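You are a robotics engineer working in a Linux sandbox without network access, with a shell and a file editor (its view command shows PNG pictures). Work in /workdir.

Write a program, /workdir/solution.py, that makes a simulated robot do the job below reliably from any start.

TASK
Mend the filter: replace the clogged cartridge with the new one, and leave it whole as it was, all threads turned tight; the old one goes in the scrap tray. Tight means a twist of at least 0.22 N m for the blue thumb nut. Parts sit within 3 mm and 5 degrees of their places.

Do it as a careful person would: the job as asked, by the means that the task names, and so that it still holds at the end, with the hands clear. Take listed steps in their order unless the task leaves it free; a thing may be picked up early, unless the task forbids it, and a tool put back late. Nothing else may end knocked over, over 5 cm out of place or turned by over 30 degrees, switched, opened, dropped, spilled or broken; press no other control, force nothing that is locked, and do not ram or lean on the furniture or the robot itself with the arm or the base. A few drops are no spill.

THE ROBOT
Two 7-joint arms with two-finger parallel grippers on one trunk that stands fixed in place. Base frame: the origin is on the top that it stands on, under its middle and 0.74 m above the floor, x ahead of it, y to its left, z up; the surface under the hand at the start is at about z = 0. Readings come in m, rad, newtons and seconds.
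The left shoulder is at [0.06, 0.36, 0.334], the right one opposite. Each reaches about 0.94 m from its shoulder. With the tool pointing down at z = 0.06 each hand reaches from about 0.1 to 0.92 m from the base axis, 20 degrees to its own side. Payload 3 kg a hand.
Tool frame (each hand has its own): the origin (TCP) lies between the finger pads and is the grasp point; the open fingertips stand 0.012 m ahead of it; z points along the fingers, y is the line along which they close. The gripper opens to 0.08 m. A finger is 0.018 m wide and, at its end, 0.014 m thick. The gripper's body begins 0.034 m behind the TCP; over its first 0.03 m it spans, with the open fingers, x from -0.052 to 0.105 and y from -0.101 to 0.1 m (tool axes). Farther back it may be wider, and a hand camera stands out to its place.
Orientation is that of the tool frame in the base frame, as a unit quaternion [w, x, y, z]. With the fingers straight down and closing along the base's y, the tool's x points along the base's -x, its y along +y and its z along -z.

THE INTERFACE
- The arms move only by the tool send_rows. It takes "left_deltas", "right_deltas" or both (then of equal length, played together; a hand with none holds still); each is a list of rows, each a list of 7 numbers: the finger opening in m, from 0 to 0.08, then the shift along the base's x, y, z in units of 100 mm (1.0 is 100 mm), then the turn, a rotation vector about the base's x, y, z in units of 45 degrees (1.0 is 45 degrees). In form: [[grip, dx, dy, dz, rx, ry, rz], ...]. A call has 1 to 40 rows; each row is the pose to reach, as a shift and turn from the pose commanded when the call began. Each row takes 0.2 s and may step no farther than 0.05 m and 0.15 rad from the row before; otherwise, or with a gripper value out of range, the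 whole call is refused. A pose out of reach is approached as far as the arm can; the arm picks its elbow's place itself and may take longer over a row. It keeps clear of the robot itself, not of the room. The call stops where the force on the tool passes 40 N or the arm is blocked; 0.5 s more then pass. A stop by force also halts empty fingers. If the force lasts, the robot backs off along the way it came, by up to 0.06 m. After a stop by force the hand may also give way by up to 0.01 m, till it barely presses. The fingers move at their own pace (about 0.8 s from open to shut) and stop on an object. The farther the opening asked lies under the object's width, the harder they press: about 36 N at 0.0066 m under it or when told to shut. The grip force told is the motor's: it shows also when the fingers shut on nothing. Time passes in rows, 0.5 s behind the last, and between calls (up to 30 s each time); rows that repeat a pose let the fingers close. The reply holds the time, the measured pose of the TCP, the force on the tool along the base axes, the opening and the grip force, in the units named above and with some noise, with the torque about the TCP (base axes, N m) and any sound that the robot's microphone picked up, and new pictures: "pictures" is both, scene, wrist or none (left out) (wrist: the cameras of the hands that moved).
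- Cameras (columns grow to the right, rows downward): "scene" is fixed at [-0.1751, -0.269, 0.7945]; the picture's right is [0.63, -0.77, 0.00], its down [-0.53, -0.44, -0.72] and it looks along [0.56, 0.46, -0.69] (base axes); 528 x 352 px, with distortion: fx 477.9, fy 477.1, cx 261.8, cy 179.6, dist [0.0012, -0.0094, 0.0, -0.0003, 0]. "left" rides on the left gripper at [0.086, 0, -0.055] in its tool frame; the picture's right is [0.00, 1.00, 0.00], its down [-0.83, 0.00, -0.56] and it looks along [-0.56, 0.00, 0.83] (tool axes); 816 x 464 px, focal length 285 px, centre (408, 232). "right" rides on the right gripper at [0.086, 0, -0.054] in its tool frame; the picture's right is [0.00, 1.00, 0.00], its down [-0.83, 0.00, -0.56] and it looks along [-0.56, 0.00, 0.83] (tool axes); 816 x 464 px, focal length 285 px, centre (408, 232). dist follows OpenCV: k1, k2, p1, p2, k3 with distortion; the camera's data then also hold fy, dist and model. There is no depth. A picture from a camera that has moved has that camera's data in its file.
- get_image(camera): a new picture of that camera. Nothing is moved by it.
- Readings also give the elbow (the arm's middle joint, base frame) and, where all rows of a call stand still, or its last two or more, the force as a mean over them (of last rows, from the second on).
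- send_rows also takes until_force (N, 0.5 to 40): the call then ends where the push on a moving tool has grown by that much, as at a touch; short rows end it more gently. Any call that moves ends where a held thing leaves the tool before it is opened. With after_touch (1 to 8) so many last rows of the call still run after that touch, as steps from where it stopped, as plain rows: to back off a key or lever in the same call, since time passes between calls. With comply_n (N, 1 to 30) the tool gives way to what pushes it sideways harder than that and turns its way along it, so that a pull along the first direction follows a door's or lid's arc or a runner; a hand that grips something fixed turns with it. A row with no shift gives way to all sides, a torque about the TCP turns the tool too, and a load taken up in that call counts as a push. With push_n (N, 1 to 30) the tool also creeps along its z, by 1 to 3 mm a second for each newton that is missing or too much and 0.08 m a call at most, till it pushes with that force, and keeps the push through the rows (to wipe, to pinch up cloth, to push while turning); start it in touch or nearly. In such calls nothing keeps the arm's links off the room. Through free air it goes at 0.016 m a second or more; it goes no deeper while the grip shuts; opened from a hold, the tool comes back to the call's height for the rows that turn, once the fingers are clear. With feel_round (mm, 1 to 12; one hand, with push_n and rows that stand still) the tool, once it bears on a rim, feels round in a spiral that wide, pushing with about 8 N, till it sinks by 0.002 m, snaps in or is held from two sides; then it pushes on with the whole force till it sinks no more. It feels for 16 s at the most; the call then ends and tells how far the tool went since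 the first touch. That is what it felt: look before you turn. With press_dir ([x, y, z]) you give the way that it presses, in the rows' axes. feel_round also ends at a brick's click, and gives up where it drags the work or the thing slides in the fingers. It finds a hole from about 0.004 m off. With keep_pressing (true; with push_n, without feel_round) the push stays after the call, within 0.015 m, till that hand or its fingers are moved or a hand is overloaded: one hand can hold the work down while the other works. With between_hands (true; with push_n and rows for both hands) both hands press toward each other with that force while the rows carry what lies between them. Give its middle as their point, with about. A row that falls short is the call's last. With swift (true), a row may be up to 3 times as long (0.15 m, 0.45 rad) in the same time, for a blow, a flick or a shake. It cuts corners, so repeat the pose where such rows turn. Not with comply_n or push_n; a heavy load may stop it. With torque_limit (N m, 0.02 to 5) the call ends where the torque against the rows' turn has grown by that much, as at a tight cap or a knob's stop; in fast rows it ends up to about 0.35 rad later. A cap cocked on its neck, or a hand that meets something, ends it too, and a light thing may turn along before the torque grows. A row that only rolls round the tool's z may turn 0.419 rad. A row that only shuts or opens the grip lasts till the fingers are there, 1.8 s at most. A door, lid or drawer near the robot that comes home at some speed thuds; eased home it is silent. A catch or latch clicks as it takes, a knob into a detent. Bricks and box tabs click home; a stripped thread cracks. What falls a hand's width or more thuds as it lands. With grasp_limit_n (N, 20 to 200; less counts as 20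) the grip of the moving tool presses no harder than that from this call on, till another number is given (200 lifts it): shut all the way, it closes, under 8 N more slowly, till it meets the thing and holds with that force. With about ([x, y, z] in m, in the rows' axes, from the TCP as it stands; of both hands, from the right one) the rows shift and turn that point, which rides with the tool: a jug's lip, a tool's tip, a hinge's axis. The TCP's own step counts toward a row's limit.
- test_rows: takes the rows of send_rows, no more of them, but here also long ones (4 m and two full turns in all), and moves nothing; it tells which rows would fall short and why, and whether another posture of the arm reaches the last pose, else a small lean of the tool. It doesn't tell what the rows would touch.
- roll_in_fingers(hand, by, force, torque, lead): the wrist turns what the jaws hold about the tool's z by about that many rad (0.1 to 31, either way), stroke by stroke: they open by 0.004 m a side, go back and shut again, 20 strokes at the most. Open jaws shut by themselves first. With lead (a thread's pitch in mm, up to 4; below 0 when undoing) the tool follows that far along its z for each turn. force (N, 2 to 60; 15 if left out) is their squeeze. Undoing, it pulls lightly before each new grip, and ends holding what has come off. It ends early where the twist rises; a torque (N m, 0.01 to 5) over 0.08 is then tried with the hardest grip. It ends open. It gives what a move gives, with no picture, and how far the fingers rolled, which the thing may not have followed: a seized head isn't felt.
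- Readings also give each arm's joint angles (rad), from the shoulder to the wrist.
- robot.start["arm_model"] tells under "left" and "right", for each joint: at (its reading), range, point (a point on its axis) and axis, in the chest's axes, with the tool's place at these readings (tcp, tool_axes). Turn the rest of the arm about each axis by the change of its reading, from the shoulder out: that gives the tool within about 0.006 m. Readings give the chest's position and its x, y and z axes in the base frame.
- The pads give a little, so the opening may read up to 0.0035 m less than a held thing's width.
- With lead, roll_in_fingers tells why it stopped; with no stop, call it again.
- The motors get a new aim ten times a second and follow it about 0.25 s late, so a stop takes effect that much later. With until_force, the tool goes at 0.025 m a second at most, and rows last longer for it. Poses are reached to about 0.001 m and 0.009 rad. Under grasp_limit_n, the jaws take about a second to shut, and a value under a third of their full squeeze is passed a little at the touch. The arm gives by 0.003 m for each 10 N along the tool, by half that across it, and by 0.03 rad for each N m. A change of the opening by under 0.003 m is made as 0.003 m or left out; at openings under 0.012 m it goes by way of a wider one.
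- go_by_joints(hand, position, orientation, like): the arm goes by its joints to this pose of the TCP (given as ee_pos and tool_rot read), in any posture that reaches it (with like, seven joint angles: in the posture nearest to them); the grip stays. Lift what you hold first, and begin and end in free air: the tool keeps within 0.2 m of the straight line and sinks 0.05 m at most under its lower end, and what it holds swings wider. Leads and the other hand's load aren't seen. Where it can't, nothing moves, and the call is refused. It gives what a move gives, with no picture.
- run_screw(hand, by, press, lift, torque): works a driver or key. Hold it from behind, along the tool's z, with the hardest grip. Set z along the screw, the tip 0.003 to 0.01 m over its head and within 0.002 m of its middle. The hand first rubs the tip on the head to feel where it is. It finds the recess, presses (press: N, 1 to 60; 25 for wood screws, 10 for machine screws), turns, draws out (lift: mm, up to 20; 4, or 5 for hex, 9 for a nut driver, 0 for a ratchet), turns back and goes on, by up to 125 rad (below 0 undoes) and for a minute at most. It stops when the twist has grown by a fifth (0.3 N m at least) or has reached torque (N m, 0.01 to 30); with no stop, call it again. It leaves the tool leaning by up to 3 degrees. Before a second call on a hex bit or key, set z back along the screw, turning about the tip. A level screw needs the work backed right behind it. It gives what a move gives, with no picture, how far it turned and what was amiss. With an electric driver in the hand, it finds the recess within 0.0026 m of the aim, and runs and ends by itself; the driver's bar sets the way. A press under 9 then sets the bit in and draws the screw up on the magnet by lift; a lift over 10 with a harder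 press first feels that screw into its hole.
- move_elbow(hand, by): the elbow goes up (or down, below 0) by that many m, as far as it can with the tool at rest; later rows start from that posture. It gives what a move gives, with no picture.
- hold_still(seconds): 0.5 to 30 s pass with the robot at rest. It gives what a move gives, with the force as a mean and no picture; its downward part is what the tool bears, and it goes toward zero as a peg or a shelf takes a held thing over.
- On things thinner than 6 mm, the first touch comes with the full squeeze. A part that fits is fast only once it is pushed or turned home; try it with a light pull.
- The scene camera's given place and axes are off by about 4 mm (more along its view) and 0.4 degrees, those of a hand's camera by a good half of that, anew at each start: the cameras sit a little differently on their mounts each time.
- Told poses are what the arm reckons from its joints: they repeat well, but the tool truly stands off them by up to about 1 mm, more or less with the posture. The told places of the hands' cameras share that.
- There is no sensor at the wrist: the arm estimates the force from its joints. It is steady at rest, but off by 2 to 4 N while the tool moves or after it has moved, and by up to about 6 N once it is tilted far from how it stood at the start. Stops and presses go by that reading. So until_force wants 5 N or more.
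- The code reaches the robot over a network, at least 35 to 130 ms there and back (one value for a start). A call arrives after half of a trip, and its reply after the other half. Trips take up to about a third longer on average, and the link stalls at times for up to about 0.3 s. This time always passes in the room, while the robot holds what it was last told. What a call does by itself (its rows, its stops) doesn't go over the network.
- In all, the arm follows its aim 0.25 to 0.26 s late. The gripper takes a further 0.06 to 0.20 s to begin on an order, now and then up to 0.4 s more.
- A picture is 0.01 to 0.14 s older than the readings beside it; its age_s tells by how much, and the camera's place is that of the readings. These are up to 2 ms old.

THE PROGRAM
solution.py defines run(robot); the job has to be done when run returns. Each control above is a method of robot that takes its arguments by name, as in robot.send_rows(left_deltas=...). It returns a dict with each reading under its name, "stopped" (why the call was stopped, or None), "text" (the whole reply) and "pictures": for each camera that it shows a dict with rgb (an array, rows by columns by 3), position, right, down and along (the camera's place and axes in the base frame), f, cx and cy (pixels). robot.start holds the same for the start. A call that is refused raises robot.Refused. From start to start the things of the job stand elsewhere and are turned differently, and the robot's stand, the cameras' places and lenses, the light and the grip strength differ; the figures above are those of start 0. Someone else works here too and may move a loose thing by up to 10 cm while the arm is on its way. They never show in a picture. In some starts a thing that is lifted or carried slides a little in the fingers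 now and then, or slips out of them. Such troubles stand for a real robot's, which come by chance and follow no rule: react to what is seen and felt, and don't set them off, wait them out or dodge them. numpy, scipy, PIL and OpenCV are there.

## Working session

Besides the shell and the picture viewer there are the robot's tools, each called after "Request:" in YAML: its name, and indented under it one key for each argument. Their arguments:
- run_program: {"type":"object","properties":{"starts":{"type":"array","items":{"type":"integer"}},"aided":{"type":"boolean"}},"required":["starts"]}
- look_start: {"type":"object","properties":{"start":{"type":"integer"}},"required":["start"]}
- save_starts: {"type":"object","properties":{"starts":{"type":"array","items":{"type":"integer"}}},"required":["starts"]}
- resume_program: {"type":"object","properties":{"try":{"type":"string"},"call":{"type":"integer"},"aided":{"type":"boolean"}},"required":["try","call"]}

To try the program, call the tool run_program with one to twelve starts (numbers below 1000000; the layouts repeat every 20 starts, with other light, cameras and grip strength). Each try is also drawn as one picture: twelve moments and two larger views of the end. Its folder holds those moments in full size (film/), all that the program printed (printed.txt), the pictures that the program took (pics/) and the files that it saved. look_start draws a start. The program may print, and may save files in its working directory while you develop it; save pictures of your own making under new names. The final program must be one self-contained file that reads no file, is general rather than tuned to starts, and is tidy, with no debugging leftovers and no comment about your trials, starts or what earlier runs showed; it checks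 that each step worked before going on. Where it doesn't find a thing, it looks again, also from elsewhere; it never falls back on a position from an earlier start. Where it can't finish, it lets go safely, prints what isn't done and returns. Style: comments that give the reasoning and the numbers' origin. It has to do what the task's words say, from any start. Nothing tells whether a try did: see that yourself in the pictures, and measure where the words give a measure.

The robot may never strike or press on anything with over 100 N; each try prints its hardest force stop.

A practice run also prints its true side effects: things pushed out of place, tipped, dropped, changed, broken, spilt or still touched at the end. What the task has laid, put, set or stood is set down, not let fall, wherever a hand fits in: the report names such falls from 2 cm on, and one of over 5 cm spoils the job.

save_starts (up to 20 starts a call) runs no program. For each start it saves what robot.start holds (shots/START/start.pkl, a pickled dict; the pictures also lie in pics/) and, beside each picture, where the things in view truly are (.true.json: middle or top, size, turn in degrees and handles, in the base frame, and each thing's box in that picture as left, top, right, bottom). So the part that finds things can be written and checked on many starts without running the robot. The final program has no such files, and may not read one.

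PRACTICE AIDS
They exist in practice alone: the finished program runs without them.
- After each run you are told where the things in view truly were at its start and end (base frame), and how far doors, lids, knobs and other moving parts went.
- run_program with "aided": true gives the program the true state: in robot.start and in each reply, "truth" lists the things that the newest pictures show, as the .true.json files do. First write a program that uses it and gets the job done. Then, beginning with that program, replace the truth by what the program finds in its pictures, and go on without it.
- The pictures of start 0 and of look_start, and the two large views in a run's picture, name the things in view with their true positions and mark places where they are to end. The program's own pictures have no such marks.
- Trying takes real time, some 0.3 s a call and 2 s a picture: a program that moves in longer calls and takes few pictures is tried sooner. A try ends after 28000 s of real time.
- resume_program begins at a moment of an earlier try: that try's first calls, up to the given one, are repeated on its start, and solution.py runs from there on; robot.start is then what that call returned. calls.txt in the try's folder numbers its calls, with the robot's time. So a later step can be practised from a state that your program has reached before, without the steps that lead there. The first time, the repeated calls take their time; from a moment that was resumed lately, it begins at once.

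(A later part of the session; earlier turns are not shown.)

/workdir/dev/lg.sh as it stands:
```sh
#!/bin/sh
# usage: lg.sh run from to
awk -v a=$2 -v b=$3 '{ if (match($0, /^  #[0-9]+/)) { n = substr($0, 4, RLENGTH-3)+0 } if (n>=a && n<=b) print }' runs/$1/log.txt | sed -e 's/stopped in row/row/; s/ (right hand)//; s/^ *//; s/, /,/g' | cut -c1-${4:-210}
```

```bash
cd /workdir; sed -i 's/head pan,tilt: \[[^]]*\]//' runs/014_*/log.txt; dev/lg.sh 014_start1 218 300 200 | grep -v "jaws<screw"
```

```text
#218 t=353/552 r go<rise<lift<pick p=[269.5,76.1,32.5] F=[0.5,-1.2,-0.6] Tz=-0.17 w=0.0347 q4=2.40 q7=1.44 || nut=[0.268,0.076,0.027] tilt 0 yaw -126.0
#219 t=355/555 r go<rise<lift<pick p=[268.9,76.1,203.3] F=[1.3,-0.8,-1.8] Tz=0.12 w=0.0347 q4=2.43 q7=1.13 || nut=[0.268,0.076,0.198] tilt 0 yaw -126.0
#220 t=357/557 r go<travel<thread_on<put_on p=[400.6,77.0,202.9] F=[1.3,1.3,0.1] Tz=-0.04 w=0.0347 q4=2.18 q7=0.87 || nut=[0.4,0.077,0.197] tilt 0 yaw -119.0
#221 shot 48 check_hold<thread_on<put_on
best check_hold<thread_on<put_on q=0.50 x=[0.8,0.5,4.6] [-0.009,0.0,-1.0] d=[0.3,0.5,-1.3]
fit thread_on<put_on q=0.51 x=[399.3,78.1,-514.5] [] d=[0.1,0.3,-0.9]
#222 t=358/559 r go<thread_on<put_on p=[401.2,77.6,195.1] F=[0.5,0.1,-1.0] Tz=0.0 w=0.0347 q4=2.19 q7=0.87 || nut=[0.4,0.077,0.19] tilt 0 yaw -119.0
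#223 t=359/560 r go<lower<thread_on<put_on p=[400.3,77.0,190.8] F=[-0.2,0.1,0.1] Tz=0.08 w=0.0347 q4=2.19 q7=0.88 || nut=[0.399,0.077,0.186] tilt 0 yaw -119.0
#224 t=360/562 r go<settle<thread_on<put_on p=[399.9,78.5,191.5] F=[1.1,-1.6,0.6] Tz=0.11 w=0.0347 q4=2.19 q7=0.89
#225 t=360/563 r go<settle<thread_on<put_on p=[399.9,78.5,191.5] F=[1.1,-1.4,0.5] Tz=0.11 w=0.0347 q4=2.19 q7=0.89
#226 t=362/566 r sink<feel<thread_on<put_on p=[400.7,77.9,186.9] F=[0.8,-1.5,-0.9] Tz=0.07 w=0.0347 q4=2.20 q7=0.89 row 6: the force on the tool changed by as much as was asked || nut=[0.4,0.078,0.182
#227 t=366/575 r feel<thread_on<put_on p=[400.3,76.9,177.1] F=[0.3,-1.9,2.8] Tz=-0.01 w=0.0347 q4=2.20 q7=0.89 the right tool went since the first touch: [-0.0003,-0.0009,-0.01] row 3: it sank and bea
#228 t=367/578 r sink<feel<thread_on<put_on p=[400.4,76.9,177.1] F=[0.2,-1.8,2.8] Tz=-0.02 w=0.0347 q4=2.20 q7=0.89 row 4: the force on the tool changed by as much as was asked
#229 t=368/579 r jaws<let_go<put_on p=[400.3,76.9,177.0] F=[-0.1,-1.8,2.3] Tz=0.0 w=0.0578 q4=2.20 q7=0.89
#230 t=369/580 r go<rise<let_go<put_on p=[400.3,76.0,206.6] F=[-0.9,0.0,-0.3] Tz=-0.08 w=0.0578 q4=2.19 q7=0.87
#231 t=373/583 r go<travel<look_at<reach_nut p=[399.6,77.4,210.9] F=[-0.6,-2.3,-0.9] Tz=0.0 w=0.0798 q4=2.18 q7=-1.10
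#232 t=377/586 r go<travel<look_at<reach_nut p=[399.5,77.8,214.5] F=[-0.2,-2.6,0.7] Tz=-0.14 w=0.0798 q4=2.17 q7=-2.91
#233 shot 49 look_at<reach_nut<screw_down<finish
fit find_flat<find_head<reach_nut q=0.44 x=[399.9,77.9,-519.0] [] d=[0.6,-0.2,-4.6]
best on_rod<reach_nut<screw_down q=0.76 x=[399.8,77.6,171.5] [-0.0,-0.0,1.0] d=[-0.1,-0.3,-0.5]
#234 t=378/588 r roll<reach_nut<screw_down<finish p=[398.4,78.2,214.5] F=[1.2,-1.6,-0.2] Tz=0.0 w=0.0798 q4=2.17 q7=-3.32
#235 t=379/588 r go<reach_nut<screw_down<finish p=[400.1,77.7,214.5] F=[0.1,0.1,-1.5] Tz=0.04 w=0.0798 q4=2.17 q7=-3.32
#236 t=380/589 r jaws<reach_nut<screw_down<finish p=[400.1,77.7,214.5] F=[0.1,0.2,-1.4] Tz=0.04 w=0.0498 q4=2.17 q7=-3.32
#237 t=382/591 r go<lower<reach_nut<screw_down p=[399.8,77.5,177.0] F=[1.1,-0.4,1.3] Tz=-0.06 w=0.0498 q4=2.18 q7=-3.25
#238 t=383/591 r go<settle<reach_nut<screw_down p=[400.5,78.0,177.8] F=[0.6,0.0,1.3] Tz=-0.07 w=0.0498 q4=2.18 q7=-3.25
#239 t=384/592 r go<settle<reach_nut<screw_down p=[399.1,78.4,177.9] F=[0.1,-0.9,-1.0] Tz=-0.09 w=0.0498 q4=2.18 q7=-3.25
#240 shot 50 reach_nut<screw_down<finish
fit track<reach_nut<screw_down q=0.67 x=[399.7,77.1,171.8] [0.0,-0.0,1.0] d=[-0.2,-0.8,0.3]
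#242 t=391/616 r roll<screw_down<finish p=[398.4,78.3,176.6] F=[-2.3,-1.2,0.8] Tz=-0.05 w=0.0341 q4=2.20 q7=1.74
#244 t=395/620 r roll<screw_down<finish p=[399.0,77.6,176.6] F=[0.3,-3.0,0.7] Tz=-0.11 w=0.0461 q4=2.18 q7=-3.24
#246 t=401/639 r roll<screw_down<finish p=[399.2,77.4,175.3] F=[0.0,-1.5,-1.9] Tz=-0.11 w=0.0354 q4=2.20 q7=1.74 || nut=[0.399,0.077,0.169] tilt 0 yaw 0.0
#248 t=405/643 r roll<screw_down<finish p=[399.3,78.1,176.0] F=[1.9,-1.6,0.0] Tz=-0.19 w=0.0462 q4=2.18 q7=-3.24
#250 t=408/652 r roll<screw_down<finish p=[399.8,77.7,175.8] F=[-0.1,-1.5,-0.2] Tz=0.0 w=0.0339 q4=2.19 q7=-2.37 row 3: the torque grew by the amount asked || head=[0.399,0.078,0.092] tilt 0 yaw -120.
#252 t=410/655 r roll<screw_down<finish p=[399.5,78.1,175.4] F=[-0.4,-0.3,1.0] Tz=-0.01 w=0.0461 q4=2.19 q7=-1.07
#254 t=412/660 r roll<screw_down<finish p=[399.4,77.2,175.4] F=[0.0,-0.9,1.5] Tz=-0.06 w=0.0352 q4=2.19 q7=-1.01
#255 t=413/662 r roll<screw_down<finish p=[399.4,77.2,175.4] F=[-0.6,-0.3,0.0] Tz=-0.05 w=0.0352 q4=2.19 q7=-0.94
#256 t=414/665 r roll<screw_down<finish p=[399.4,77.2,175.3] F=[0.1,0.4,0.1] Tz=-0.03 w=0.0352 q4=2.19 q7=-0.88
#257 t=414/667 r roll<screw_down<finish p=[399.3,77.2,175.3] F=[-0.8,-2.2,-0.2] Tz=-0.1 w=0.0352 q4=2.19 q7=-0.81
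#258 t=415/669 r roll<screw_down<finish p=[399.4,77.2,175.3] F=[-2.8,-2.7,0.3] Tz=-0.17 w=0.0352 q4=2.19 q7=-0.74
#259 t=416/672 r roll<screw_down<finish p=[399.3,77.2,175.3] F=[-0.6,2.0,-0.2] Tz=-0.21 w=0.0352 q4=2.19 q7=-0.68
#260 t=417/674 r roll<screw_down<finish p=[399.4,77.2,175.3] F=[-3.7,-3.8,0.8] Tz=-0.19 w=0.0352 q4=2.19 q7=-0.61
#261 t=418/677 r roll<screw_down<finish p=[399.3,77.2,175.3] F=[-2.6,-4.2,-0.7] Tz=-0.16 w=0.0352 q4=2.19 q7=-0.55
#262 t=418/679 r roll<screw_down<finish p=[399.3,77.2,175.3] F=[-2.3,-3.3,0.1] Tz=-0.2 w=0.0352 q4=2.19 q7=-0.48
#263 t=419/682 r roll<screw_down<finish p=[399.3,77.2,175.2] F=[-2.3,-4.5,1.9] Tz=-0.16 w=0.0352 q4=2.19 q7=-0.41
#264 t=420/684 r roll<screw_down<finish p=[399.3,77.2,175.2] F=[-2.5,-3.6,0.2] Tz=-0.14 w=0.0352 q4=2.19 q7=-0.34
#265 t=420/687 r roll<screw_down<finish p=[399.3,77.3,175.2] F=[-0.6,-3.5,0.7] Tz=-0.11 w=0.0352 q4=2.19 q7=-0.28
#266 t=421/689 r roll<screw_down<finish p=[399.3,77.3,175.2] F=[-2.1,-3.8,0.8] Tz=-0.08 w=0.0352 q4=2.19 q7=-0.21
#267 t=422/692 r roll<screw_down<finish p=[399.3,77.3,175.2] F=[0.0,-1.9,0.4] Tz=-0.13 w=0.0352 q4=2.19 q7=-0.14
#268 t=423/694 r roll<screw_down<finish p=[399.3,77.3,175.2] F=[-1.0,-3.7,-0.6] Tz=-0.13 w=0.0352 q4=2.19 q7=-0.08
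#269 t=424/698 r roll<screw_down<finish p=[399.3,77.3,175.2] F=[1.1,-0.5,-1.4] Tz=-0.12 w=0.0352 q4=2.20 q7=-0.01
#270 t=425/701 r roll<screw_down<finish p=[399.3,77.3,175.2] F=[1.8,1.2,-2.9] Tz=-0.1 w=0.0352 q4=2.19 q7=0.06
#271 t=426/703 r roll<screw_down<finish p=[399.3,77.3,175.2] F=[2.0,-0.8,-2.3] Tz=-0.11 w=0.0352 q4=2.20 q7=0.13
#272 t=426/705 r roll<screw_down<finish p=[399.2,77.3,175.2] F=[-1.3,0.4,-3.7] Tz=-0.06 w=0.0352 q4=2.20 q7=0.20
#273 t=427/707 r roll<screw_down<finish p=[399.2,77.3,175.1] F=[0.5,0.3,-4.0] Tz=-0.06 w=0.035 q4=2.20 q7=0.27
#274 t=428/710 r roll<screw_down<finish p=[399.2,77.3,175.1] F=[1.9,-1.1,-3.8] Tz=-0.09 w=0.035 q4=2.20 q7=0.33
#275 t=429/712 r roll<screw_down<finish p=[399.2,77.3,175.1] F=[-4.4,-4.2,-2.9] Tz=-0.06 w=0.035 q4=2.20 q7=0.40
#276 t=429/714 r roll<screw_down<finish p=[399.2,77.3,175.1] F=[-1.5,-1.8,-3.3] Tz=-0.01 w=0.035 q4=2.20 q7=0.47
#277 t=430/716 r roll<screw_down<finish p=[399.2,77.4,175.1] F=[-1.6,-2.1,-2.0] Tz=-0.01 w=0.035 q4=2.20 q7=0.54
#278 t=431/719 r roll<screw_down<finish p=[399.2,77.4,175.1] F=[-2.7,-4.2,-2.9] Tz=-0.09 w=0.035 q4=2.20 q7=0.61
#279 t=432/721 r roll<screw_down<finish p=[399.2,77.4,175.1] F=[1.6,-1.0,-2.8] Tz=-0.02 w=0.035 q4=2.20 q7=0.67
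#280 t=432/723 r roll<screw_down<finish p=[399.2,77.4,175.1] F=[-0.4,-0.5,-2.7] Tz=-0.07 w=0.035 q4=2.20 q7=0.73
#281 t=433/725 r roll<screw_down<finish p=[399.2,77.4,175.1] F=[-1.1,-1.7,-4.9] Tz=-0.14 w=0.035 q4=2.20 q7=0.80
#282 t=434/727 r roll<screw_down<finish p=[399.2,77.4,175.1] F=[1.3,-0.8,-4.3] Tz=-0.14 w=0.035 q4=2.20 q7=0.87
#283 t=435/729 r roll<screw_down<finish p=[399.2,77.4,175.1] F=[1.6,-1.3,-3.3] Tz=-0.12 w=0.035 q4=2.20 q7=0.94
PRINT Setback: the thumb nut does not draw tight.
#284 t=436/731 r jaws<take_stock p=[399.4,77.7,175.4] F=[-0.5,0.3,-1.3] Tz=-0.19 w=0.047 q4=2.20 q7=0.94
#285 t=437/732 r go<rise<travel<look_at p=[399.1,77.6,201.5] F=[0.5,-1.4,-1.6] Tz=-0.2 w=0.047 q4=2.19 q7=0.92
#286 t=438/733 r go<travel<look_at<take_stock p=[399.7,78.0,260.4] F=[0.5,0.6,0.7] Tz=-0.07 w=0.08 q4=2.14 q7=0.94
#287 shot 51 look_at<take_stock
fit find_flat<find_head<take_stock q=0.44 x=[399.6,78.9,-515.6] [] d=[-0.3,1.0,3.5]
#288 t=440/735 r go<travel<look_at<take_stock p=[355.1,278.2,259.9] F=[0.1,-0.7,0.3] Tz=-0.01 w=0.08 q4=1.48 q7=1.25
#289 shot 52 look_at<take_stock
fit find_flat<find_tray<take_stock q=0.64 x=[355.5,278.8,44.0] [] d=[0.4,0.8,0.1]
#290 t=442/737 r go<travel<look_at<look_over p=[353.6,278.8,209.8] F=[0.5,-0.2,1.5] Tz=-0.08 w=0.08 q4=1.53 q7=1.26
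#291 shot 53 look_at<look_over<take_stock
fit track<look_over<take_stock q=0.71 x=[353.7,279.3,52.4] [-0.0,-0.0,1.0] d=[0.2,0.9,0.1]
#292 t=446/741 r go<travel<look_at<reach_nut p=[378.5,172.8,212.3] F=[-0.6,0.4,0.6] Tz=0.05 w=0.08 q4=1.91 q7=-0.87
#293 t=450/743 r go<travel<look_at<reach_nut p=[399.4,78.8,214.8] F=[-1.8,0.5,0.0] Tz=-0.04 w=0.08 q4=2.16 q7=-2.80
#294 shot 54 look_at<reach_nut<screw_down<finish
fit find_flat<find_head<reach_nut q=0.44 x=[399.9,78.8,-520.3] [] d=[0.3,-0.1,-4.7]
best on_rod<reach_nut<screw_down q=0.76 x=[399.9,78.5,168.9] [-0.0,-0.0,1.0] d=[0.0,-0.3,-0.1]
#295 t=451/745 r roll<reach_nut<screw_down<finish p=[399.8,78.7,215.2] F=[0.1,-1.7,0.7] Tz=0.04 w=0.08 q4=2.15 q7=-3.29
#296 t=452/746 r go<reach_nut<screw_down<finish p=[399.6,78.8,215.1] F=[1.2,-0.2,-1.6] Tz=0.02 w=0.08 q4=2.15 q7=-3.28
#297 t=453/746 r jaws<reach_nut<screw_down<finish p=[399.6,78.8,215.1] F=[1.2,-0.4,-1.5] Tz=0.02 w=0.0499 q4=2.15 q7=-3.28
#298 t=455/748 r go<lower<reach_nut<screw_down p=[399.6,79.1,175.2] F=[1.4,-0.7,0.8] Tz=-0.06 w=0.0499 q4=2.16 q7=-3.23
#299 t=456/749 r go<settle<reach_nut<screw_down p=[400.1,78.2,175.1] F=[-0.2,-0.5,-0.3] Tz=-0.05 w=0.0499 q4=2.17 q7=-3.22
#300 t=457/750 r go<settle<reach_nut<screw_down p=[400.0,78.6,174.5] F=[-0.7,-0.6,1.4] Tz=-0.03 w=0.0499 q4=2.16 q7=-3.23
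```

```bash
cd /workdir; dev/lg.sh 014_start1 300 381 170 | grep -v "jaws<screw"
```

```text
#300 t=457/750 r go<settle<reach_nut<screw_down p=[400.0,78.6,174.5] F=[-0.7,-0.6,1.4] Tz=-0.03 w=0.0499 q4=2.16 q7=-3.23
#301 shot 55 reach_nut<screw_down<finish
fit track<reach_nut<screw_down q=0.65 x=[400.3,78.0,169.0] [-0.0,-0.0,1.0] d=[0.4,-0.8,0.1]
#303 t=462/765 r roll<screw_down<finish p=[399.6,77.8,173.4] F=[-2.0,-6.2,1.1] Tz=-0.04 w=0.033 q4=2.20 q7=1.66
#305 t=466/770 r roll<screw_down<finish p=[399.7,79.1,173.3] F=[0.5,0.3,-0.4] Tz=-0.05 w=0.0459 q4=2.17 q7=-3.25
#307 t=472/791 r roll<screw_down<finish p=[398.8,79.3,172.7] F=[-2.6,-2.1,0.4] Tz=0.04 w=0.0347 q4=2.20 q7=1.65 || dome=[0.4,0.079,0.108] tilt 0 yaw -113.0 nut=[0.4,0.078
#309 t=476/794 r roll<screw_down<finish p=[399.9,79.4,172.0] F=[0.9,1.0,-0.4] Tz=0.01 w=0.0458 q4=2.16 q7=-3.25
#311 t=484/816 r roll<screw_down<finish p=[399.1,79.0,171.2] F=[-2.7,-4.5,-0.4] Tz=0.01 w=0.035 q4=2.19 q7=1.66
#313 t=489/821 r roll<screw_down<finish p=[400.2,78.9,171.4] F=[0.7,-0.4,0.0] Tz=-0.17 w=0.0461 q4=2.17 q7=-3.26
#315 t=496/855 r roll<screw_down<finish p=[399.8,78.0,170.8] F=[1.8,-2.7,1.0] Tz=0.08 w=0.033 q4=2.20 q7=-0.46 row 17: the torque grew by the amount asked || nut=[0.4,0.0
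#317 t=498/857 r roll<screw_down<finish p=[400.3,77.8,171.1] F=[0.0,-0.7,0.5] Tz=-0.15 w=0.0459 q4=2.20 q7=-0.98
#319 t=501/864 r roll<screw_down<finish p=[400.2,77.7,171.0] F=[2.3,-0.7,0.0] Tz=-0.16 w=0.0347 q4=2.20 q7=-0.91
#320 t=502/866 r roll<screw_down<finish p=[400.2,77.7,171.0] F=[1.1,-1.4,-0.3] Tz=-0.08 w=0.0347 q4=2.20 q7=-0.84
#321 t=502/868 r roll<screw_down<finish p=[400.1,77.7,171.0] F=[-0.9,-1.1,-0.8] Tz=-0.07 w=0.0347 q4=2.20 q7=-0.77
#322 t=503/870 r roll<screw_down<finish p=[400.0,77.7,171.0] F=[0.6,-0.3,1.1] Tz=-0.2 w=0.0347 q4=2.20 q7=-0.71
#323 t=504/872 r roll<screw_down<finish p=[400.0,77.7,171.0] F=[1.3,-0.9,-0.2] Tz=-0.13 w=0.0347 q4=2.20 q7=-0.64
#324 t=504/874 r roll<screw_down<finish p=[399.9,77.7,170.9] F=[-1.2,1.2,-0.8] Tz=-0.11 w=0.0347 q4=2.20 q7=-0.57
#325 t=505/877 r roll<screw_down<finish p=[399.9,77.7,170.9] F=[1.0,-0.6,-1.0] Tz=-0.13 w=0.0347 q4=2.20 q7=-0.51
#326 t=506/879 r roll<screw_down<finish p=[399.8,77.7,170.9] F=[1.1,-1.0,-1.5] Tz=-0.14 w=0.0347 q4=2.20 q7=-0.44
#327 t=507/881 r roll<screw_down<finish p=[399.7,77.7,170.9] F=[0.8,-0.5,-0.9] Tz=-0.14 w=0.0347 q4=2.20 q7=-0.37
#328 t=507/883 r roll<screw_down<finish p=[399.7,77.7,170.9] F=[0.4,0.5,-0.7] Tz=-0.09 w=0.0347 q4=2.20 q7=-0.31
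#329 t=508/885 r roll<screw_down<finish p=[399.6,77.7,170.9] F=[0.2,-1.2,0.3] Tz=-0.1 w=0.0347 q4=2.20 q7=-0.24
#330 t=509/887 r roll<screw_down<finish p=[399.6,77.7,170.9] F=[-0.1,0.7,0.3] Tz=-0.07 w=0.0347 q4=2.20 q7=-0.17
#331 t=510/889 r roll<screw_down<finish p=[399.5,77.7,170.8] F=[-1.1,0.1,0.4] Tz=-0.08 w=0.0347 q4=2.20 q7=-0.10
#332 t=510/892 r roll<screw_down<finish p=[399.5,77.8,170.8] F=[0.6,-2.3,1.2] Tz=-0.08 w=0.0347 q4=2.20 q7=-0.04
#333 t=511/894 r roll<screw_down<finish p=[399.4,77.8,170.8] F=[-0.1,-0.1,0.3] Tz=-0.12 w=0.0347 q4=2.20 q7=0.02
#334 t=512/896 r roll<screw_down<finish p=[399.4,77.8,170.8] F=[-2.5,-3.1,-0.4] Tz=-0.06 w=0.0347 q4=2.20 q7=0.09
#335 t=513/899 r roll<screw_down<finish p=[399.3,77.9,170.8] F=[-3.0,-3.2,-0.1] Tz=-0.11 w=0.0347 q4=2.20 q7=0.16
#336 t=513/902 r roll<screw_down<finish p=[399.3,77.9,170.8] F=[-2.2,-1.5,0.7] Tz=-0.14 w=0.0347 q4=2.20 q7=0.22
#337 t=514/904 r roll<screw_down<finish p=[399.3,78.0,170.7] F=[-4.2,-1.8,-0.2] Tz=-0.09 w=0.0347 q4=2.20 q7=0.29
#338 t=515/906 r roll<screw_down<finish p=[399.2,78.0,170.6] F=[-1.6,-2.2,0.0] Tz=-0.08 w=0.0347 q4=2.20 q7=0.36
#339 t=516/909 r roll<screw_down<finish p=[399.2,78.1,170.6] F=[-2.7,-1.0,0.0] Tz=-0.11 w=0.0347 q4=2.20 q7=0.43
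#340 t=516/911 r roll<screw_down<finish p=[399.2,78.1,170.6] F=[-3.9,-2.5,0.4] Tz=-0.03 w=0.0347 q4=2.20 q7=0.49
#341 t=517/914 r roll<screw_down<finish p=[399.2,78.2,170.6] F=[-0.7,0.8,0.8] Tz=-0.07 w=0.0347 q4=2.20 q7=0.56
#342 t=518/917 r roll<screw_down<finish p=[399.2,78.3,170.6] F=[-0.7,-3.4,-0.5] Tz=-0.05 w=0.0347 q4=2.20 q7=0.62
#343 t=519/919 r roll<screw_down<finish p=[399.2,78.3,170.5] F=[-1.3,-0.2,-0.6] Tz=0.0 w=0.0347 q4=2.20 q7=0.69
#344 t=519/922 r roll<screw_down<finish p=[399.2,78.3,170.5] F=[-2.2,1.6,-0.2] Tz=0.05 w=0.0347 q4=2.20 q7=0.76
#345 t=520/924 r roll<screw_down<finish p=[399.2,78.4,170.5] F=[-0.4,3.1,0.3] Tz=-0.04 w=0.0347 q4=2.20 q7=0.82
#346 t=521/927 r roll<screw_down<finish p=[399.1,78.4,170.5] F=[0.7,1.2,-1.1] Tz=0.02 w=0.0347 q4=2.20 q7=0.90
#347 t=522/929 r roll<screw_down<finish p=[399.1,78.5,170.5] F=[-2.2,2.0,-0.4] Tz=-0.01 w=0.0347 q4=2.20 q7=0.96
#348 t=522/932 r roll<screw_down<finish p=[399.2,78.5,170.5] F=[-1.0,2.4,0.4] Tz=0.01 w=0.0347 q4=2.20 q7=1.03
PRINT Setback: the thumb nut does not draw tight.
#349 t=523/933 r jaws<take_stock p=[399.7,77.6,170.4] F=[0.3,-0.5,-0.2] Tz=-0.03 w=0.0467 q4=2.20 q7=1.02
#350 t=524/934 r go<rise<travel<look_at p=[399.3,77.9,201.5] F=[0.2,0.0,-0.9] Tz=-0.1 w=0.0467 q4=2.19 q7=1.00
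#351 t=525/935 r go<travel<look_at<take_stock p=[399.9,78.9,260.5] F=[-0.9,-0.2,0.2] Tz=-0.08 w=0.0797 q4=2.13 q7=0.94
#352 shot 56 look_at<take_stock
fit find_flat<find_head<take_stock q=0.57 x=[400.5,79.5,-519.5] [] d=[0.6,0.7,0.8]
#353 t=528/937 r go<travel<look_at<take_stock p=[354.9,278.6,259.6] F=[-0.6,-0.4,-0.3] Tz=-0.1 w=0.0797 q4=1.48 q7=1.26
#354 shot 57 look_at<take_stock
fit find_flat<find_tray<take_stock q=0.62 x=[356.2,279.7,43.5] [] d=[0.6,0.9,-0.5]
#355 t=529/939 r go<travel<look_at<look_over p=[353.4,279.1,209.6] F=[0.2,-0.7,0.7] Tz=-0.01 w=0.0797 q4=1.53 q7=1.28
#356 shot 58 look_at<look_over<take_stock
fit track<look_over<take_stock q=0.70 x=[354.0,279.9,52.5] [-0.0,0.0,1.0] d=[0.3,0.7,0.1]
#357 t=533/942 r go<travel<look_at<reach_nut p=[378.6,173.6,212.1] F=[-0.5,1.7,-1.7] Tz=-0.04 w=0.0797 q4=1.90 q7=-0.83
#358 t=537/945 r go<travel<look_at<reach_nut p=[400.6,79.5,214.9] F=[1.9,-0.6,-0.2] Tz=-0.01 w=0.0797 q4=2.15 q7=-2.72
#359 shot 59 look_at<reach_nut<screw_down<finish
fit find_flat<find_head<reach_nut q=0.55 x=[400.5,79.4,-518.0] [] d=[0.0,-0.0,1.5]
best on_rod<reach_nut<screw_down q=0.75 x=[400.5,79.4,164.2] [0.0,0.0,1.0] d=[-0.0,-0.0,0.2]
#360 t=538/946 r roll<reach_nut<screw_down<finish p=[400.8,79.1,215.3] F=[-0.4,-1.1,0.2] Tz=0.03 w=0.0797 q4=2.13 q7=-3.27
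#361 t=539/947 r go<reach_nut<screw_down<finish p=[400.8,79.1,215.3] F=[0.0,-0.7,0.5] Tz=0.03 w=0.0797 q4=2.13 q7=-3.27
#362 t=540/947 r jaws<reach_nut<screw_down<finish p=[400.8,79.1,215.3] F=[-0.1,-0.7,0.7] Tz=0.02 w=0.0498 q4=2.13 q7=-3.27
#363 t=542/949 r go<lower<reach_nut<screw_down p=[400.5,79.4,169.7] F=[-0.8,-1.1,0.3] Tz=0.09 w=0.0498 q4=2.15 q7=-3.21
#364 shot 60 reach_nut<screw_down<finish
fit track<reach_nut<screw_down q=0.60 x=[400.8,79.0,164.7] [0.0,-0.0,1.0] d=[0.3,-0.4,0.6]
#366 t=549/972 r roll<screw_down<finish p=[399.4,79.1,168.9] F=[1.7,0.4,-0.3] Tz=-0.18 w=0.0347 q4=2.19 q7=0.24 row 21: the torque grew by the amount asked || head=[0.4,0
#368 t=551/975 r roll<screw_down<finish p=[399.3,79.3,169.0] F=[-0.5,-1.4,-2.9] Tz=-0.09 w=0.0456 q4=2.18 q7=-0.93
#370 t=553/982 r roll<screw_down<finish p=[399.5,79.6,169.1] F=[4.3,5.3,-0.1] Tz=0.11 w=0.0347 q4=2.19 q7=-0.87
#371 t=554/985 r roll<screw_down<finish p=[399.9,78.7,169.0] F=[2.4,2.0,0.1] Tz=0.08 w=0.0341 q4=2.19 q7=-0.81
#372 t=554/988 r roll<screw_down<finish p=[399.8,78.9,169.0] F=[4.5,3.4,-0.7] Tz=-0.07 w=0.0333 q4=2.19 q7=-0.74
#373 t=555/991 r roll<screw_down<finish p=[399.8,78.6,169.1] F=[2.0,-1.9,0.0] Tz=0.34 w=0.033 q4=2.19 q7=-0.68
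#374 t=556/995 r roll<screw_down<finish p=[399.8,78.6,169.1] F=[2.3,0.6,0.8] Tz=0.53 w=0.033 q4=2.19 q7=-0.62
PRINT The thumb nut is tight,at about 0.78 N m.
#376 t=558/998 r go<rise<travel<look_at p=[399.1,78.4,201.3] F=[0.7,0.3,-0.5] Tz=-0.02 w=0.0459 q4=2.18 q7=-0.65
#377 t=562/1001 r go<travel<look_at<finish p=[399.9,79.0,215.1] F=[1.3,-0.8,-0.9] Tz=-0.05 w=0.0798 q4=2.18 q7=0.99
#378 shot 61 look_at<finish
fit find_flat<find_head<finish q=0.54 x=[400.0,80.2,-529.1] [] d=[-0.5,0.8,-11.0]
best on_rod<finish q=0.77 x=[400.1,80.1,164.2] [0.0,-0.0,1.0] d=[0.1,-0.1,0.2]
#379 t=564/1004 r go<travel<look_at<look_over p=[353.1,279.6,209.9] F=[0.3,-0.7,0.3] Tz=0.03 w=0.0798 q4=1.52 q7=1.31
#380 shot 62 look_at<look_over
fit track<look_over q=0.72 x=[354.1,279.8,52.5] [-0.0,0.0,1.0] d=[0.1,-0.2,0.1]
#381 t=565/1006 r go<rise<leave p=[353.6,278.9,299.8] F=[0.6,-0.5,-1.7] Tz=0.02 w=0.0798 q4=1.42 q7=1.28
PRINT The filter is mended,and the clogged cartridge is in the tray.
```

```bash
cd /workdir; echo == 12; dev/lg.sh 014_start12 108 116 230 | grep -v PRINT; echo == 16; dev/lg.sh 014_start16 110 117 230 | grep -v PRINT; echo == 10;  dev/lg.sh 014_start10 228 250 200
```

```text
== 12
#108 t=200/360 r go<lower<pick<take_off p=[378.8,-78.4,190.2] F=[-0.8,-1.6,0.2] Tz=0.01 w=0.06 q4=2.62 q7=0.56 head pan,tilt: [-0.115,1.047]
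#109 shot 23 pick<take_off
fit track<pick<take_off q=0.72 x=[379.4,-78.9,143.0] [-0.0,-0.0,1.0] d=[0.2,-0.1,0.0]
#110 t=203/363 r go<lower<pick<take_off p=[378.9,-77.9,150.5] F=[-1.4,-1.1,0.2] Tz=0.1 w=0.06 q4=2.64 q7=0.69 head pan,tilt: [-0.115,1.047]
#111 shot 24 pick<take_off
fit track<pick<take_off q=0.70 x=[379.5,-78.7,143.5] [-0.0,0.0,1.0] d=[0.3,0.1,0.5]
#112 t=205/368 r jaws<pick<take_off p=[379.5,-79.3,150.3] F=[1.6,-4.3,0.0] Tz=0.05 w=0.0366 q4=2.64 q7=0.69 head pan,tilt: [-0.115,1.047] || plate=[0.379,-0.079,0.143] tilt 0 yaw -81.0 nut=[0.271,0.01,0.017] tilt 0 yaw -96.0
#113 t=206/371 r go<rise<lift<pick p=[379.2,-79.3,160.2] F=[0.1,-3.6,-1.0] Tz=0.05 w=0.0366 q4=2.64 q7=0.65 head pan,tilt: [-0.115,1.047] || plate=[0.379,-0.079,0.153] tilt 0 yaw -81.0
#114 t=207/375 r go<rise<lift<pick p=[379.0,-78.4,202.1] F=[-0.3,-0.7,-0.6] Tz=0.03 w=0.0366 q4=2.62 q7=0.54 head pan,tilt: [-0.115,1.047] || new=[0.44,-0.271,0.048] tilt 0 yaw 111.0 plate=[0.379,-0.078,0.195] tilt 0 yaw -81.0 old
#115 t=209/377 r go<travel<set_down<take_off p=[277.9,-123.8,201.7] F=[0.2,0.6,0.8] Tz=0.2 w=0.0366 q4=2.91 q7=0.17 head pan,tilt: [-0.115,1.047] || plate=[0.278,-0.124,0.195] tilt 0 yaw -66.0
#116 shot 25 check_hold<set_down<take_off
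best check_hold<set_down<take_off q=0.41 x=[4.6,0.3,3.7] [-0.034,-0.0,-0.999] d=[4.3,0.3,-3.6]
== 16
#110 shot 22 pick<take_off
fit track<pick<take_off q=0.73 x=[355.7,143.8,143.6] [-0.0,0.0,1.0] d=[-0.5,-0.1,0.6]
#111 t=188/350 r jaws<pick<take_off p=[355.7,144.0,150.4] F=[0.7,-0.2,0.8] Tz=0.18 w=0.0347 q4=2.09 q7=1.09
#112 t=189/352 r go<rise<lift<pick p=[355.7,143.9,160.7] F=[0.8,0.2,-0.4] Tz=-0.06 w=0.0347 q4=2.09 q7=1.09 || plate=[0.356,0.144,0.153] tilt 0 yaw -112.0
#113 t=190/353 r go<rise<lift<pick p=[355.9,143.6,202.5] F=[0.2,1.0,-0.4] Tz=-0.02 w=0.0347 q4=2.07 q7=1.08 || plate=[0.356,0.144,0.195] tilt 0 yaw -112.0
#114 t=193/358 r go<travel<set_down<take_off p=[238.0,262.1,202.3] F=[1.3,-0.5,0.0] Tz=0.12 w=0.0347 q4=1.80 q7=0.66 || plate=[0.238,0.263,0.195] tilt 0 yaw -67.0
#115 shot 23 check_hold<set_down<take_off
best check_hold<set_down<take_off q=0.58 x=[0.7,-0.2,5.6] [-0.019,0.0,-1.0] d=[1.2,-0.2,-1.8]
#116 t=198/368 r go<lower<set_down<take_off p=[237.3,262.5,104.5] F=[0.8,0.0,-0.2] Tz=0.18 w=0.0343 q4=1.81 q7=0.82 right hand out of reach,approached as far as the arm can: row 21 (row 21: the arm would meet the robot's body; sho
#117 t=201/372 r go<rise<set_down<take_stock p=[237.7,262.1,201.6] F=[0.5,-0.4,-1.0] Tz=-0.02 w=0.0343 q4=1.80 q7=0.75 || plate=[0.238,0.262,0.19] tilt 0 yaw -68.0
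== 10
#228 shot 44 look_at<finish
fit find_flat<find_head<finish q=0.59 x=[325.5,48.1,-28.6] [] d=[0.1,0.1,-3.3]
best on_rod<finish q=0.54 x=[325.4,48.2,107.8] [-0.001,0.0,1.0] d=[-0.1,0.1,0.3]
#229 t=389/640 r go<travel<look_at<pick p=[470.7,-44.3,209.7] F=[-1.6,1.1,-0.1] Tz=-0.28 w=0.0801 q4=2.31 q7=0.94
#230 shot 45 look_at<pick<put_on
fit track<pick<put_on q=0.79 x=[470.2,-44.5,16.6] [-0.0,0.0,1.0] d=[-0.0,-0.2,-0.2]
#231 t=390/641 r go<travel<pick<put_on p=[470.2,-44.0,200.9] F=[-1.3,0.2,1.7] Tz=-0.13 w=0.0801 q4=2.31 q7=0.95
#232 t=392/642 r jaws<pick<put_on p=[470.1,-44.0,200.8] F=[-1.2,0.1,1.8] Tz=-0.14 w=0.0579 q4=2.31 q7=0.95
#233 t=398/647 r go<lower<pick<put_on p=[470.6,-44.7,62.5] F=[0.5,1.1,0.5] Tz=0.02 w=0.0579 q4=2.32 q7=1.06 || nut=[0.433,0.023,0.017] tilt 0 yaw -125.0
#234 shot 46 pick<put_on
fit track<pick<put_on q=0.09 x=[471.2,-44.5,16.9] [-0.0,0.0,1.0] d=[1.0,-0.1,0.2]
PRINT Setback: the thumb nut is no longer where it was.
#235 t=400/649 r go<rise<travel<look_at p=[469.9,-44.5,200.6] F=[-1.6,-1.1,0.3] Tz=-0.19 w=0.0579 q4=2.32 q7=0.95 || nut=[0.422,0.043,0.017] tilt 0 yaw -126.0
#236 t=402/651 r go<travel<look_at<take_stock p=[325.2,48.1,259.7] F=[0.9,0.6,-0.8] Tz=0.11 w=0.0801 q4=2.37 q7=0.96
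#237 shot 47 look_at<take_stock
fit find_flat<find_head<take_stock q=0.58 x=[326.0,48.0,-27.1] [] d=[0.5,-0.1,1.5]
#238 t=404/653 r go<travel<look_at<take_stock p=[371.4,264.2,259.7] F=[-1.6,-0.2,0.1] Tz=0.03 w=0.0801 q4=1.51 q7=1.26
#239 shot 48 look_at<take_stock
fit find_flat<find_tray<take_stock q=0.53 x=[370.9,264.1,9.6] [] d=[-0.0,0.1,2.8]
#240 t=407/656 r go<travel<look_at<look_over p=[470.2,-44.8,209.4] F=[-0.8,2.0,0.5] Tz=0.0 w=0.0801 q4=2.31 q7=0.69
#241 shot 49 look_at<look_over<take_stock
fit track<look_over<take_stock q=0.04 x=[467.4,-44.9,16.6] [-0.0,0.0,1.0] d=[-2.8,-0.4,-0.1]
#242 t=410/658 r go<travel<look_at<look_over p=[370.8,263.2,209.6] F=[-2.7,-0.5,2.3] Tz=0.05 w=0.0801 q4=1.56 q7=1.26
#243 shot 50 look_at<look_over<take_stock
fit track<look_over<take_stock q=0.73 x=[370.7,263.5,52.1] [-0.0,-0.0,1.0] d=[-0.1,-0.0,0.1]
#244 t=413/660 r go<travel<look_at<lookouts p=[470.3,-45.1,260.0] F=[-2.2,0.6,-0.1] Tz=-0.08 w=0.0801 q4=2.27 q7=0.66
#245 shot 51 look_at<lookouts<search<find_missing
#246 t=416/664 r go<travel<look_at<confirm p=[421.7,42.7,210.2] F=[-0.3,1.0,0.6] Tz=-0.04 w=0.0801 q4=2.23 q7=0.86
#247 shot 52 look_at<confirm<search<find_missing
#248 t=420/667 r go<travel<look_at<confirm p=[421.7,42.8,209.9] F=[0.7,1.5,1.1] Tz=0.05 w=0.0801 q4=2.23 q7=-0.81
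#249 shot 53 look_at<confirm<search<find_missing
fit confirm<search<find_missing q=0.76 x=[423.0,42.6,16.3] [-0.127,-0.075,0.986] d=[1.1,0.4,-1.9]
fit confirm<search<find_missing q=0.71 x=[422.6,42.3,20.4] [0.123,0.065,-0.988] d=[0.7,0.1,2.3]
PRINT The thumb nut cannot be found or reached.
#250 t=422/670 r go<rise<leave p=[422.1,42.0,300.0] F=[0.4,1.7,-1.0] Tz=-0.08 w=0.0801 q4=2.14 q7=-0.89
PRINT Not done: fitting the thumb nut
```

```bash
cd /workdir; echo == 7; dev/lg.sh 014_start7 214 245 250; echo == 5; dev/lg.sh 014_start5 355 372 250
```

```text
== 7
#214 t=388/613 r go<peck<thread_on<put_on p=[337.3,10.8,170.2] F=[1.1,-0.7,0.6] Tz=-0.04 w=0.0572 q4=2.53 q7=0.87
#215 t=390/616 r sink<peck<thread_on<put_on p=[337.4,11.0,168.7] F=[0.5,-1.1,2.0] Tz=-0.03 w=0.0572 q4=2.52 q7=0.87 row 4: the force on the tool changed by as much as was asked || dome=[0.339,0.011,0.13] tilt 2 yaw -32.0
#216 t=391/618 r go<peck<thread_on<put_on p=[337.4,11.0,170.4] F=[1.3,-1.8,0.3] Tz=-0.04 w=0.0572 q4=2.52 q7=0.86 || dome=[0.339,0.011,0.132] tilt 2 yaw -32.0
#217 t=391/621 r go<peck<thread_on<put_on p=[337.0,9.9,170.2] F=[1.7,-0.7,1.4] Tz=-0.08 w=0.0572 q4=2.53 q7=0.86
#218 t=393/626 r sink<peck<thread_on<put_on p=[337.6,10.3,168.6] F=[1.5,-0.4,1.5] Tz=-0.03 w=0.0572 q4=2.53 q7=0.87 row 5: the force on the tool changed by as much as was asked || dome=[0.339,0.01,0.13] tilt 2 yaw -32.0
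#219 t=394/628 r go<peck<thread_on<put_on p=[337.6,10.2,170.7] F=[1.1,0.4,-0.2] Tz=0.04 w=0.0572 q4=2.53 q7=0.86 || dome=[0.339,0.01,0.132] tilt 2 yaw -32.0
#220 t=395/629 r go<peck<thread_on<put_on p=[337.6,8.6,170.2] F=[1.1,0.1,0.1] Tz=-0.01 w=0.0572 q4=2.53 q7=0.85
#221 t=396/632 r sink<peck<thread_on<put_on p=[337.7,9.3,168.6] F=[0.9,-0.1,1.6] Tz=0.02 w=0.0572 q4=2.53 q7=0.86 row 4: the force on the tool changed by as much as was asked || dome=[0.34,0.009,0.13] tilt 2 yaw -32.0
#222 t=397/634 r go<peck<thread_on<put_on p=[337.7,9.0,170.6] F=[1.5,-0.3,-0.1] Tz=-0.02 w=0.0572 q4=2.53 q7=0.85 || dome=[0.34,0.009,0.132] tilt 2 yaw -32.0
#223 t=398/635 r go<peck<thread_on<put_on p=[338.9,9.3,171.1] F=[0.9,0.0,-0.4] Tz=-0.05 w=0.0572 q4=2.53 q7=0.85
#224 t=399/638 r sink<peck<thread_on<put_on p=[338.7,9.4,168.7] F=[0.0,-1.4,1.2] Tz=-0.02 w=0.0572 q4=2.53 q7=0.87 row 4: the force on the tool changed by as much as was asked || dome=[0.341,0.01,0.13] tilt 2 yaw -32.0
#225 t=400/640 r go<peck<thread_on<put_on p=[338.6,9.4,170.3] F=[0.5,-0.5,-0.6] Tz=0.0 w=0.0572 q4=2.53 q7=0.86 || dome=[0.341,0.01,0.132] tilt 2 yaw -32.0
#226 t=401/641 r go<peck<thread_on<put_on p=[339.1,10.3,170.5] F=[0.5,-0.4,-0.5] Tz=-0.08 w=0.0572 q4=2.52 q7=0.86
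#227 t=402/644 r sink<peck<thread_on<put_on p=[339.4,10.3,168.6] F=[0.8,-0.7,1.4] Tz=-0.05 w=0.0572 q4=2.52 q7=0.87 row 3: the force on the tool changed by as much as was asked || dome=[0.341,0.01,0.13] tilt 2 yaw -32.0
#228 t=403/646 r go<peck<thread_on<put_on p=[339.4,10.2,170.9] F=[1.5,-0.3,-0.1] Tz=-0.01 w=0.0572 q4=2.52 q7=0.86 || dome=[0.341,0.01,0.133] tilt 2 yaw -32.0
#229 t=404/648 r go<peck<thread_on<put_on p=[336.5,11.7,170.5] F=[2.5,-1.2,1.3] Tz=-0.07 w=0.0572 q4=2.52 q7=0.87 || dome=[0.339,0.012,0.132] tilt 2 yaw -32.0
#230 t=405/653 r sink<peck<thread_on<put_on p=[337.0,11.8,168.7] F=[1.5,-1.6,1.5] Tz=-0.12 w=0.0572 q4=2.52 q7=0.88 row 4: the force on the tool changed by as much as was asked || dome=[0.339,0.012,0.13] tilt 2 yaw -32.0
#231 t=406/656 r go<peck<thread_on<put_on p=[337.0,11.8,170.4] F=[1.4,-1.0,-0.9] Tz=-0.14 w=0.0572 q4=2.52 q7=0.87 || dome=[0.339,0.012,0.132] tilt 2 yaw -32.0
#232 t=407/659 r go<peck<thread_on<put_on p=[336.2,10.8,170.6] F=[1.4,-1.4,-1.5] Tz=-0.06 w=0.0572 q4=2.53 q7=0.86 || new=[0.343,0.01,0.098] tilt 0 yaw 122.0
#233 t=408/663 r sink<peck<thread_on<put_on p=[336.4,10.7,169.0] F=[2.3,-0.7,-0.3] Tz=-0.03 w=0.0572 q4=2.53 q7=0.87 row 3: the force on the tool passed its limit at 40 N (the readings are from after the stop)
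PRINT Setback: row 3: the force on the tool passed its limit at 40 N (the readings are from after the stop); the commanded pose is now the measured one.
#234 t=411/670 r go<rise<set_down<take_stock p=[335.7,10.6,276.9] F=[1.7,0.5,-0.8] Tz=0.04 w=0.0572 q4=2.44 q7=0.61 || dome=[0.338,0.011,0.239] tilt 2 yaw -32.0
#235 t=413/673 r go<travel<set_down<take_stock p=[388.2,-138.5,276.1] F=[2.1,0.2,0.3] Tz=-0.09 w=0.0572 q4=2.63 q7=0.35 || dome=[0.39,-0.138,0.238] tilt 2 yaw -39.0
#236 shot 44 check_hold<set_down<take_stock
best check_hold<set_down<take_stock q=0.30 x=[-11.6,0.4,46.2] [-0.079,0.001,-0.997] d=[-5.7,0.2,6.8]
#237 t=414/676 r go<rise<travel<set_down p=[388.4,-138.3,284.5] F=[2.0,-0.2,-0.5] Tz=-0.1 w=0.0572 q4=2.62 q7=0.35 || dome=[0.39,-0.138,0.246] tilt 2 yaw -39.0
#238 t=415/678 r go<travel<set_down<take_stock p=[380.0,-138.3,284.8] F=[2.1,-0.2,0.5] Tz=0.01 w=0.0572 q4=2.68 q7=0.36 || dome=[0.384,-0.138,0.247] tilt 5 yaw -39.0
#239 shot 45 check_hold<set_down<take_stock
best check_hold<set_down<take_stock q=0.33 x=[-12.1,0.3,46.1] [-0.085,0.001,-0.996] d=[-0.5,-0.1,-0.0]
#240 t=423/692 r go<lower<set_down<take_stock p=[379.5,-138.3,112.0] F=[0.9,-0.5,0.2] Tz=0.06 w=0.0572 q4=2.80 q7=0.77 || dome=[0.384,-0.138,0.074] tilt 5 yaw -39.0
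#241 t=426/696 r set_down<take_stock p=[379.5,-138.6,98.1] F=[1.7,0.5,1.2] Tz=-0.08 w=0.0572 q4=2.79 q7=0.93 row 10: the force on the tool changed by as much as was asked || dome=[0.383,-0.139,0.06] tilt 4 yaw -39.0
#242 t=427/698 r jaws<let_go<set_down<take_stock p=[379.5,-138.5,98.1] F=[1.7,0.5,2.0] Tz=-0.08 w=0.0799 q4=2.79 q7=0.93 || dome=[0.39,-0.14,0.058] tilt 0 yaw -40.0
#243 t=428/699 r go<rise<let_go<set_down p=[379.4,-138.7,127.2] F=[1.8,0.3,0.9] Tz=0.01 w=0.0799 q4=2.81 q7=0.62
#244 t=430/700 r go<rise<travel<look_at p=[379.0,-138.3,201.6] F=[1.7,0.6,1.3] Tz=0.06 w=0.0799 q4=2.77 q7=0.40
#245 t=431/701 r go<travel<look_at<look_over p=[394.9,-138.1,209.7] F=[1.4,-0.8,0.6] Tz=-0.06 w=0.0799 q4=2.68 q7=0.38
== 5
#355 t=522/1022 r jaws<pick<put_on p=[424.6,-39.6,95.6] F=[1.4,0.1,2.0] Tz=0.1 w=0.0575 q4=2.44 q7=1.20
#356 t=523/1024 r go<rise<lift<pick p=[424.5,-39.7,105.7] F=[1.4,1.9,-1.5] Tz=-0.06 w=0.0575 q4=2.44 q7=1.18 || dome=[0.424,-0.039,0.068] tilt 0 yaw -40.0
#357 t=526/1028 r go<rise<lift<pick p=[424.6,-39.6,275.8] F=[1.0,0.7,-0.1] Tz=0.06 w=0.0575 q4=2.36 q7=0.92 || dome=[0.424,-0.039,0.238] tilt 0 yaw -40.0
#358 t=527/1033 r go<travel<thread_on<put_on p=[337.2,-169.6,275.6] F=[0.2,0.5,-1.5] Tz=0.15 w=0.0575 q4=2.79 q7=0.57 || dome=[0.337,-0.169,0.238] tilt 0 yaw -35.0
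#359 shot 88 check_hold<thread_on<put_on
best check_hold<thread_on<put_on q=0.42 x=[0.5,-0.7,37.2] [-0.001,-0.001,-1.0] d=[0.3,-0.7,-1.1]
fit thread_on<put_on q=0.63 x=[337.6,-169.3,1202.4] [] d=[0.3,0.0,-1.7]
#360 t=528/1035 r go<thread_on<put_on p=[337.4,-169.4,268.5] F=[0.2,1.6,0.2] Tz=0.31 w=0.0575 q4=2.81 q7=0.57 || dome=[0.337,-0.169,0.23] tilt 0 yaw -35.0
#361 t=533/1042 r go<lower<thread_on<put_on p=[338.0,-169.2,173.2] F=[-0.3,-0.3,1.7] Tz=0.19 w=0.0575 q4=2.91 q7=0.58 || dome=[0.337,-0.169,0.135] tilt 0 yaw -35.0
#362 t=537/1052 r sink<peck<thread_on<put_on p=[338.1,-168.4,150.7] F=[0.4,0.2,0.4] Tz=0.12 w=0.0575 q4=2.92 q7=0.59 row 18: the force on the tool changed by as much as was asked || dome=[0.337,-0.168,0.113] tilt 0 yaw -35.0
#363 t=538/1053 r go<peck<thread_on<put_on p=[337.8,-168.6,154.1] F=[1.2,2.0,-0.6] Tz=0.01 w=0.0575 q4=2.92 q7=0.59 || dome=[0.337,-0.168,0.116] tilt 0 yaw -35.0
#364 t=538/1056 r go<peck<thread_on<put_on p=[338.4,-168.9,154.0] F=[1.4,2.4,-0.3] Tz=0.01 w=0.0575 q4=2.92 q7=0.57
#365 t=540/1061 r sink<peck<thread_on<put_on p=[338.3,-168.7,148.6] F=[0.9,0.8,0.3] Tz=0.1 w=0.0575 q4=2.92 q7=0.58 row 6: the force on the tool changed by as much as was asked || dome=[0.338,-0.168,0.11] tilt 1 yaw -35.0
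#366 t=541/1062 r go<peck<thread_on<put_on p=[338.4,-168.6,150.5] F=[0.3,-0.1,-0.7] Tz=0.02 w=0.0575 q4=2.92 q7=0.58 || dome=[0.337,-0.168,0.112] tilt 1 yaw -35.0
#367 t=542/1064 r go<peck<thread_on<put_on p=[338.4,-168.6,150.5] F=[0.3,-0.1,-0.6] Tz=0.01 w=0.0575 q4=2.92 q7=0.58
#368 t=543/1068 r sink<peck<thread_on<put_on p=[338.9,-168.2,145.9] F=[1.0,-0.1,-0.1] Tz=-0.02 w=0.0575 q4=2.92 q7=0.58 row 5: the force on the tool passed its limit at 40 N (the readings are from after the stop) || dome=[0.338,-0.167,0.108] tilt 1 y
PRINT Setback: row 5: the force on the tool passed its limit at 40 N (the readings are from after the stop); the commanded pose is now the measured one.
#369 t=546/1074 r go<rise<set_down<take_stock p=[338.3,-168.2,276.4] F=[-0.9,0.9,-0.9] Tz=0.02 w=0.0575 q4=2.79 q7=0.56 || dome=[0.338,-0.167,0.238] tilt 1 yaw -35.0
#370 t=548/1077 r go<travel<set_down<take_stock p=[425.2,-38.2,275.8] F=[0.4,0.0,-0.1] Tz=0.01 w=0.0575 q4=2.36 q7=0.91 || dome=[0.425,-0.038,0.238] tilt 0 yaw -39.0
#371 shot 89 check_hold<set_down<take_stock
best check_hold<set_down<take_stock q=0.49 x=[0.8,-0.9,37.3] [-0.006,-0.001,-1.0] d=[0.5,-0.5,-0.4]
#372 t=556/1089 r go<lower<set_down<take_stock p=[425.0,-37.6,104.9] F=[-0.2,0.1,1.6] Tz=0.06 w=0.0575 q4=2.44 q7=1.19 || dome=[0.424,-0.037,0.067] tilt 0 yaw -39.0
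```

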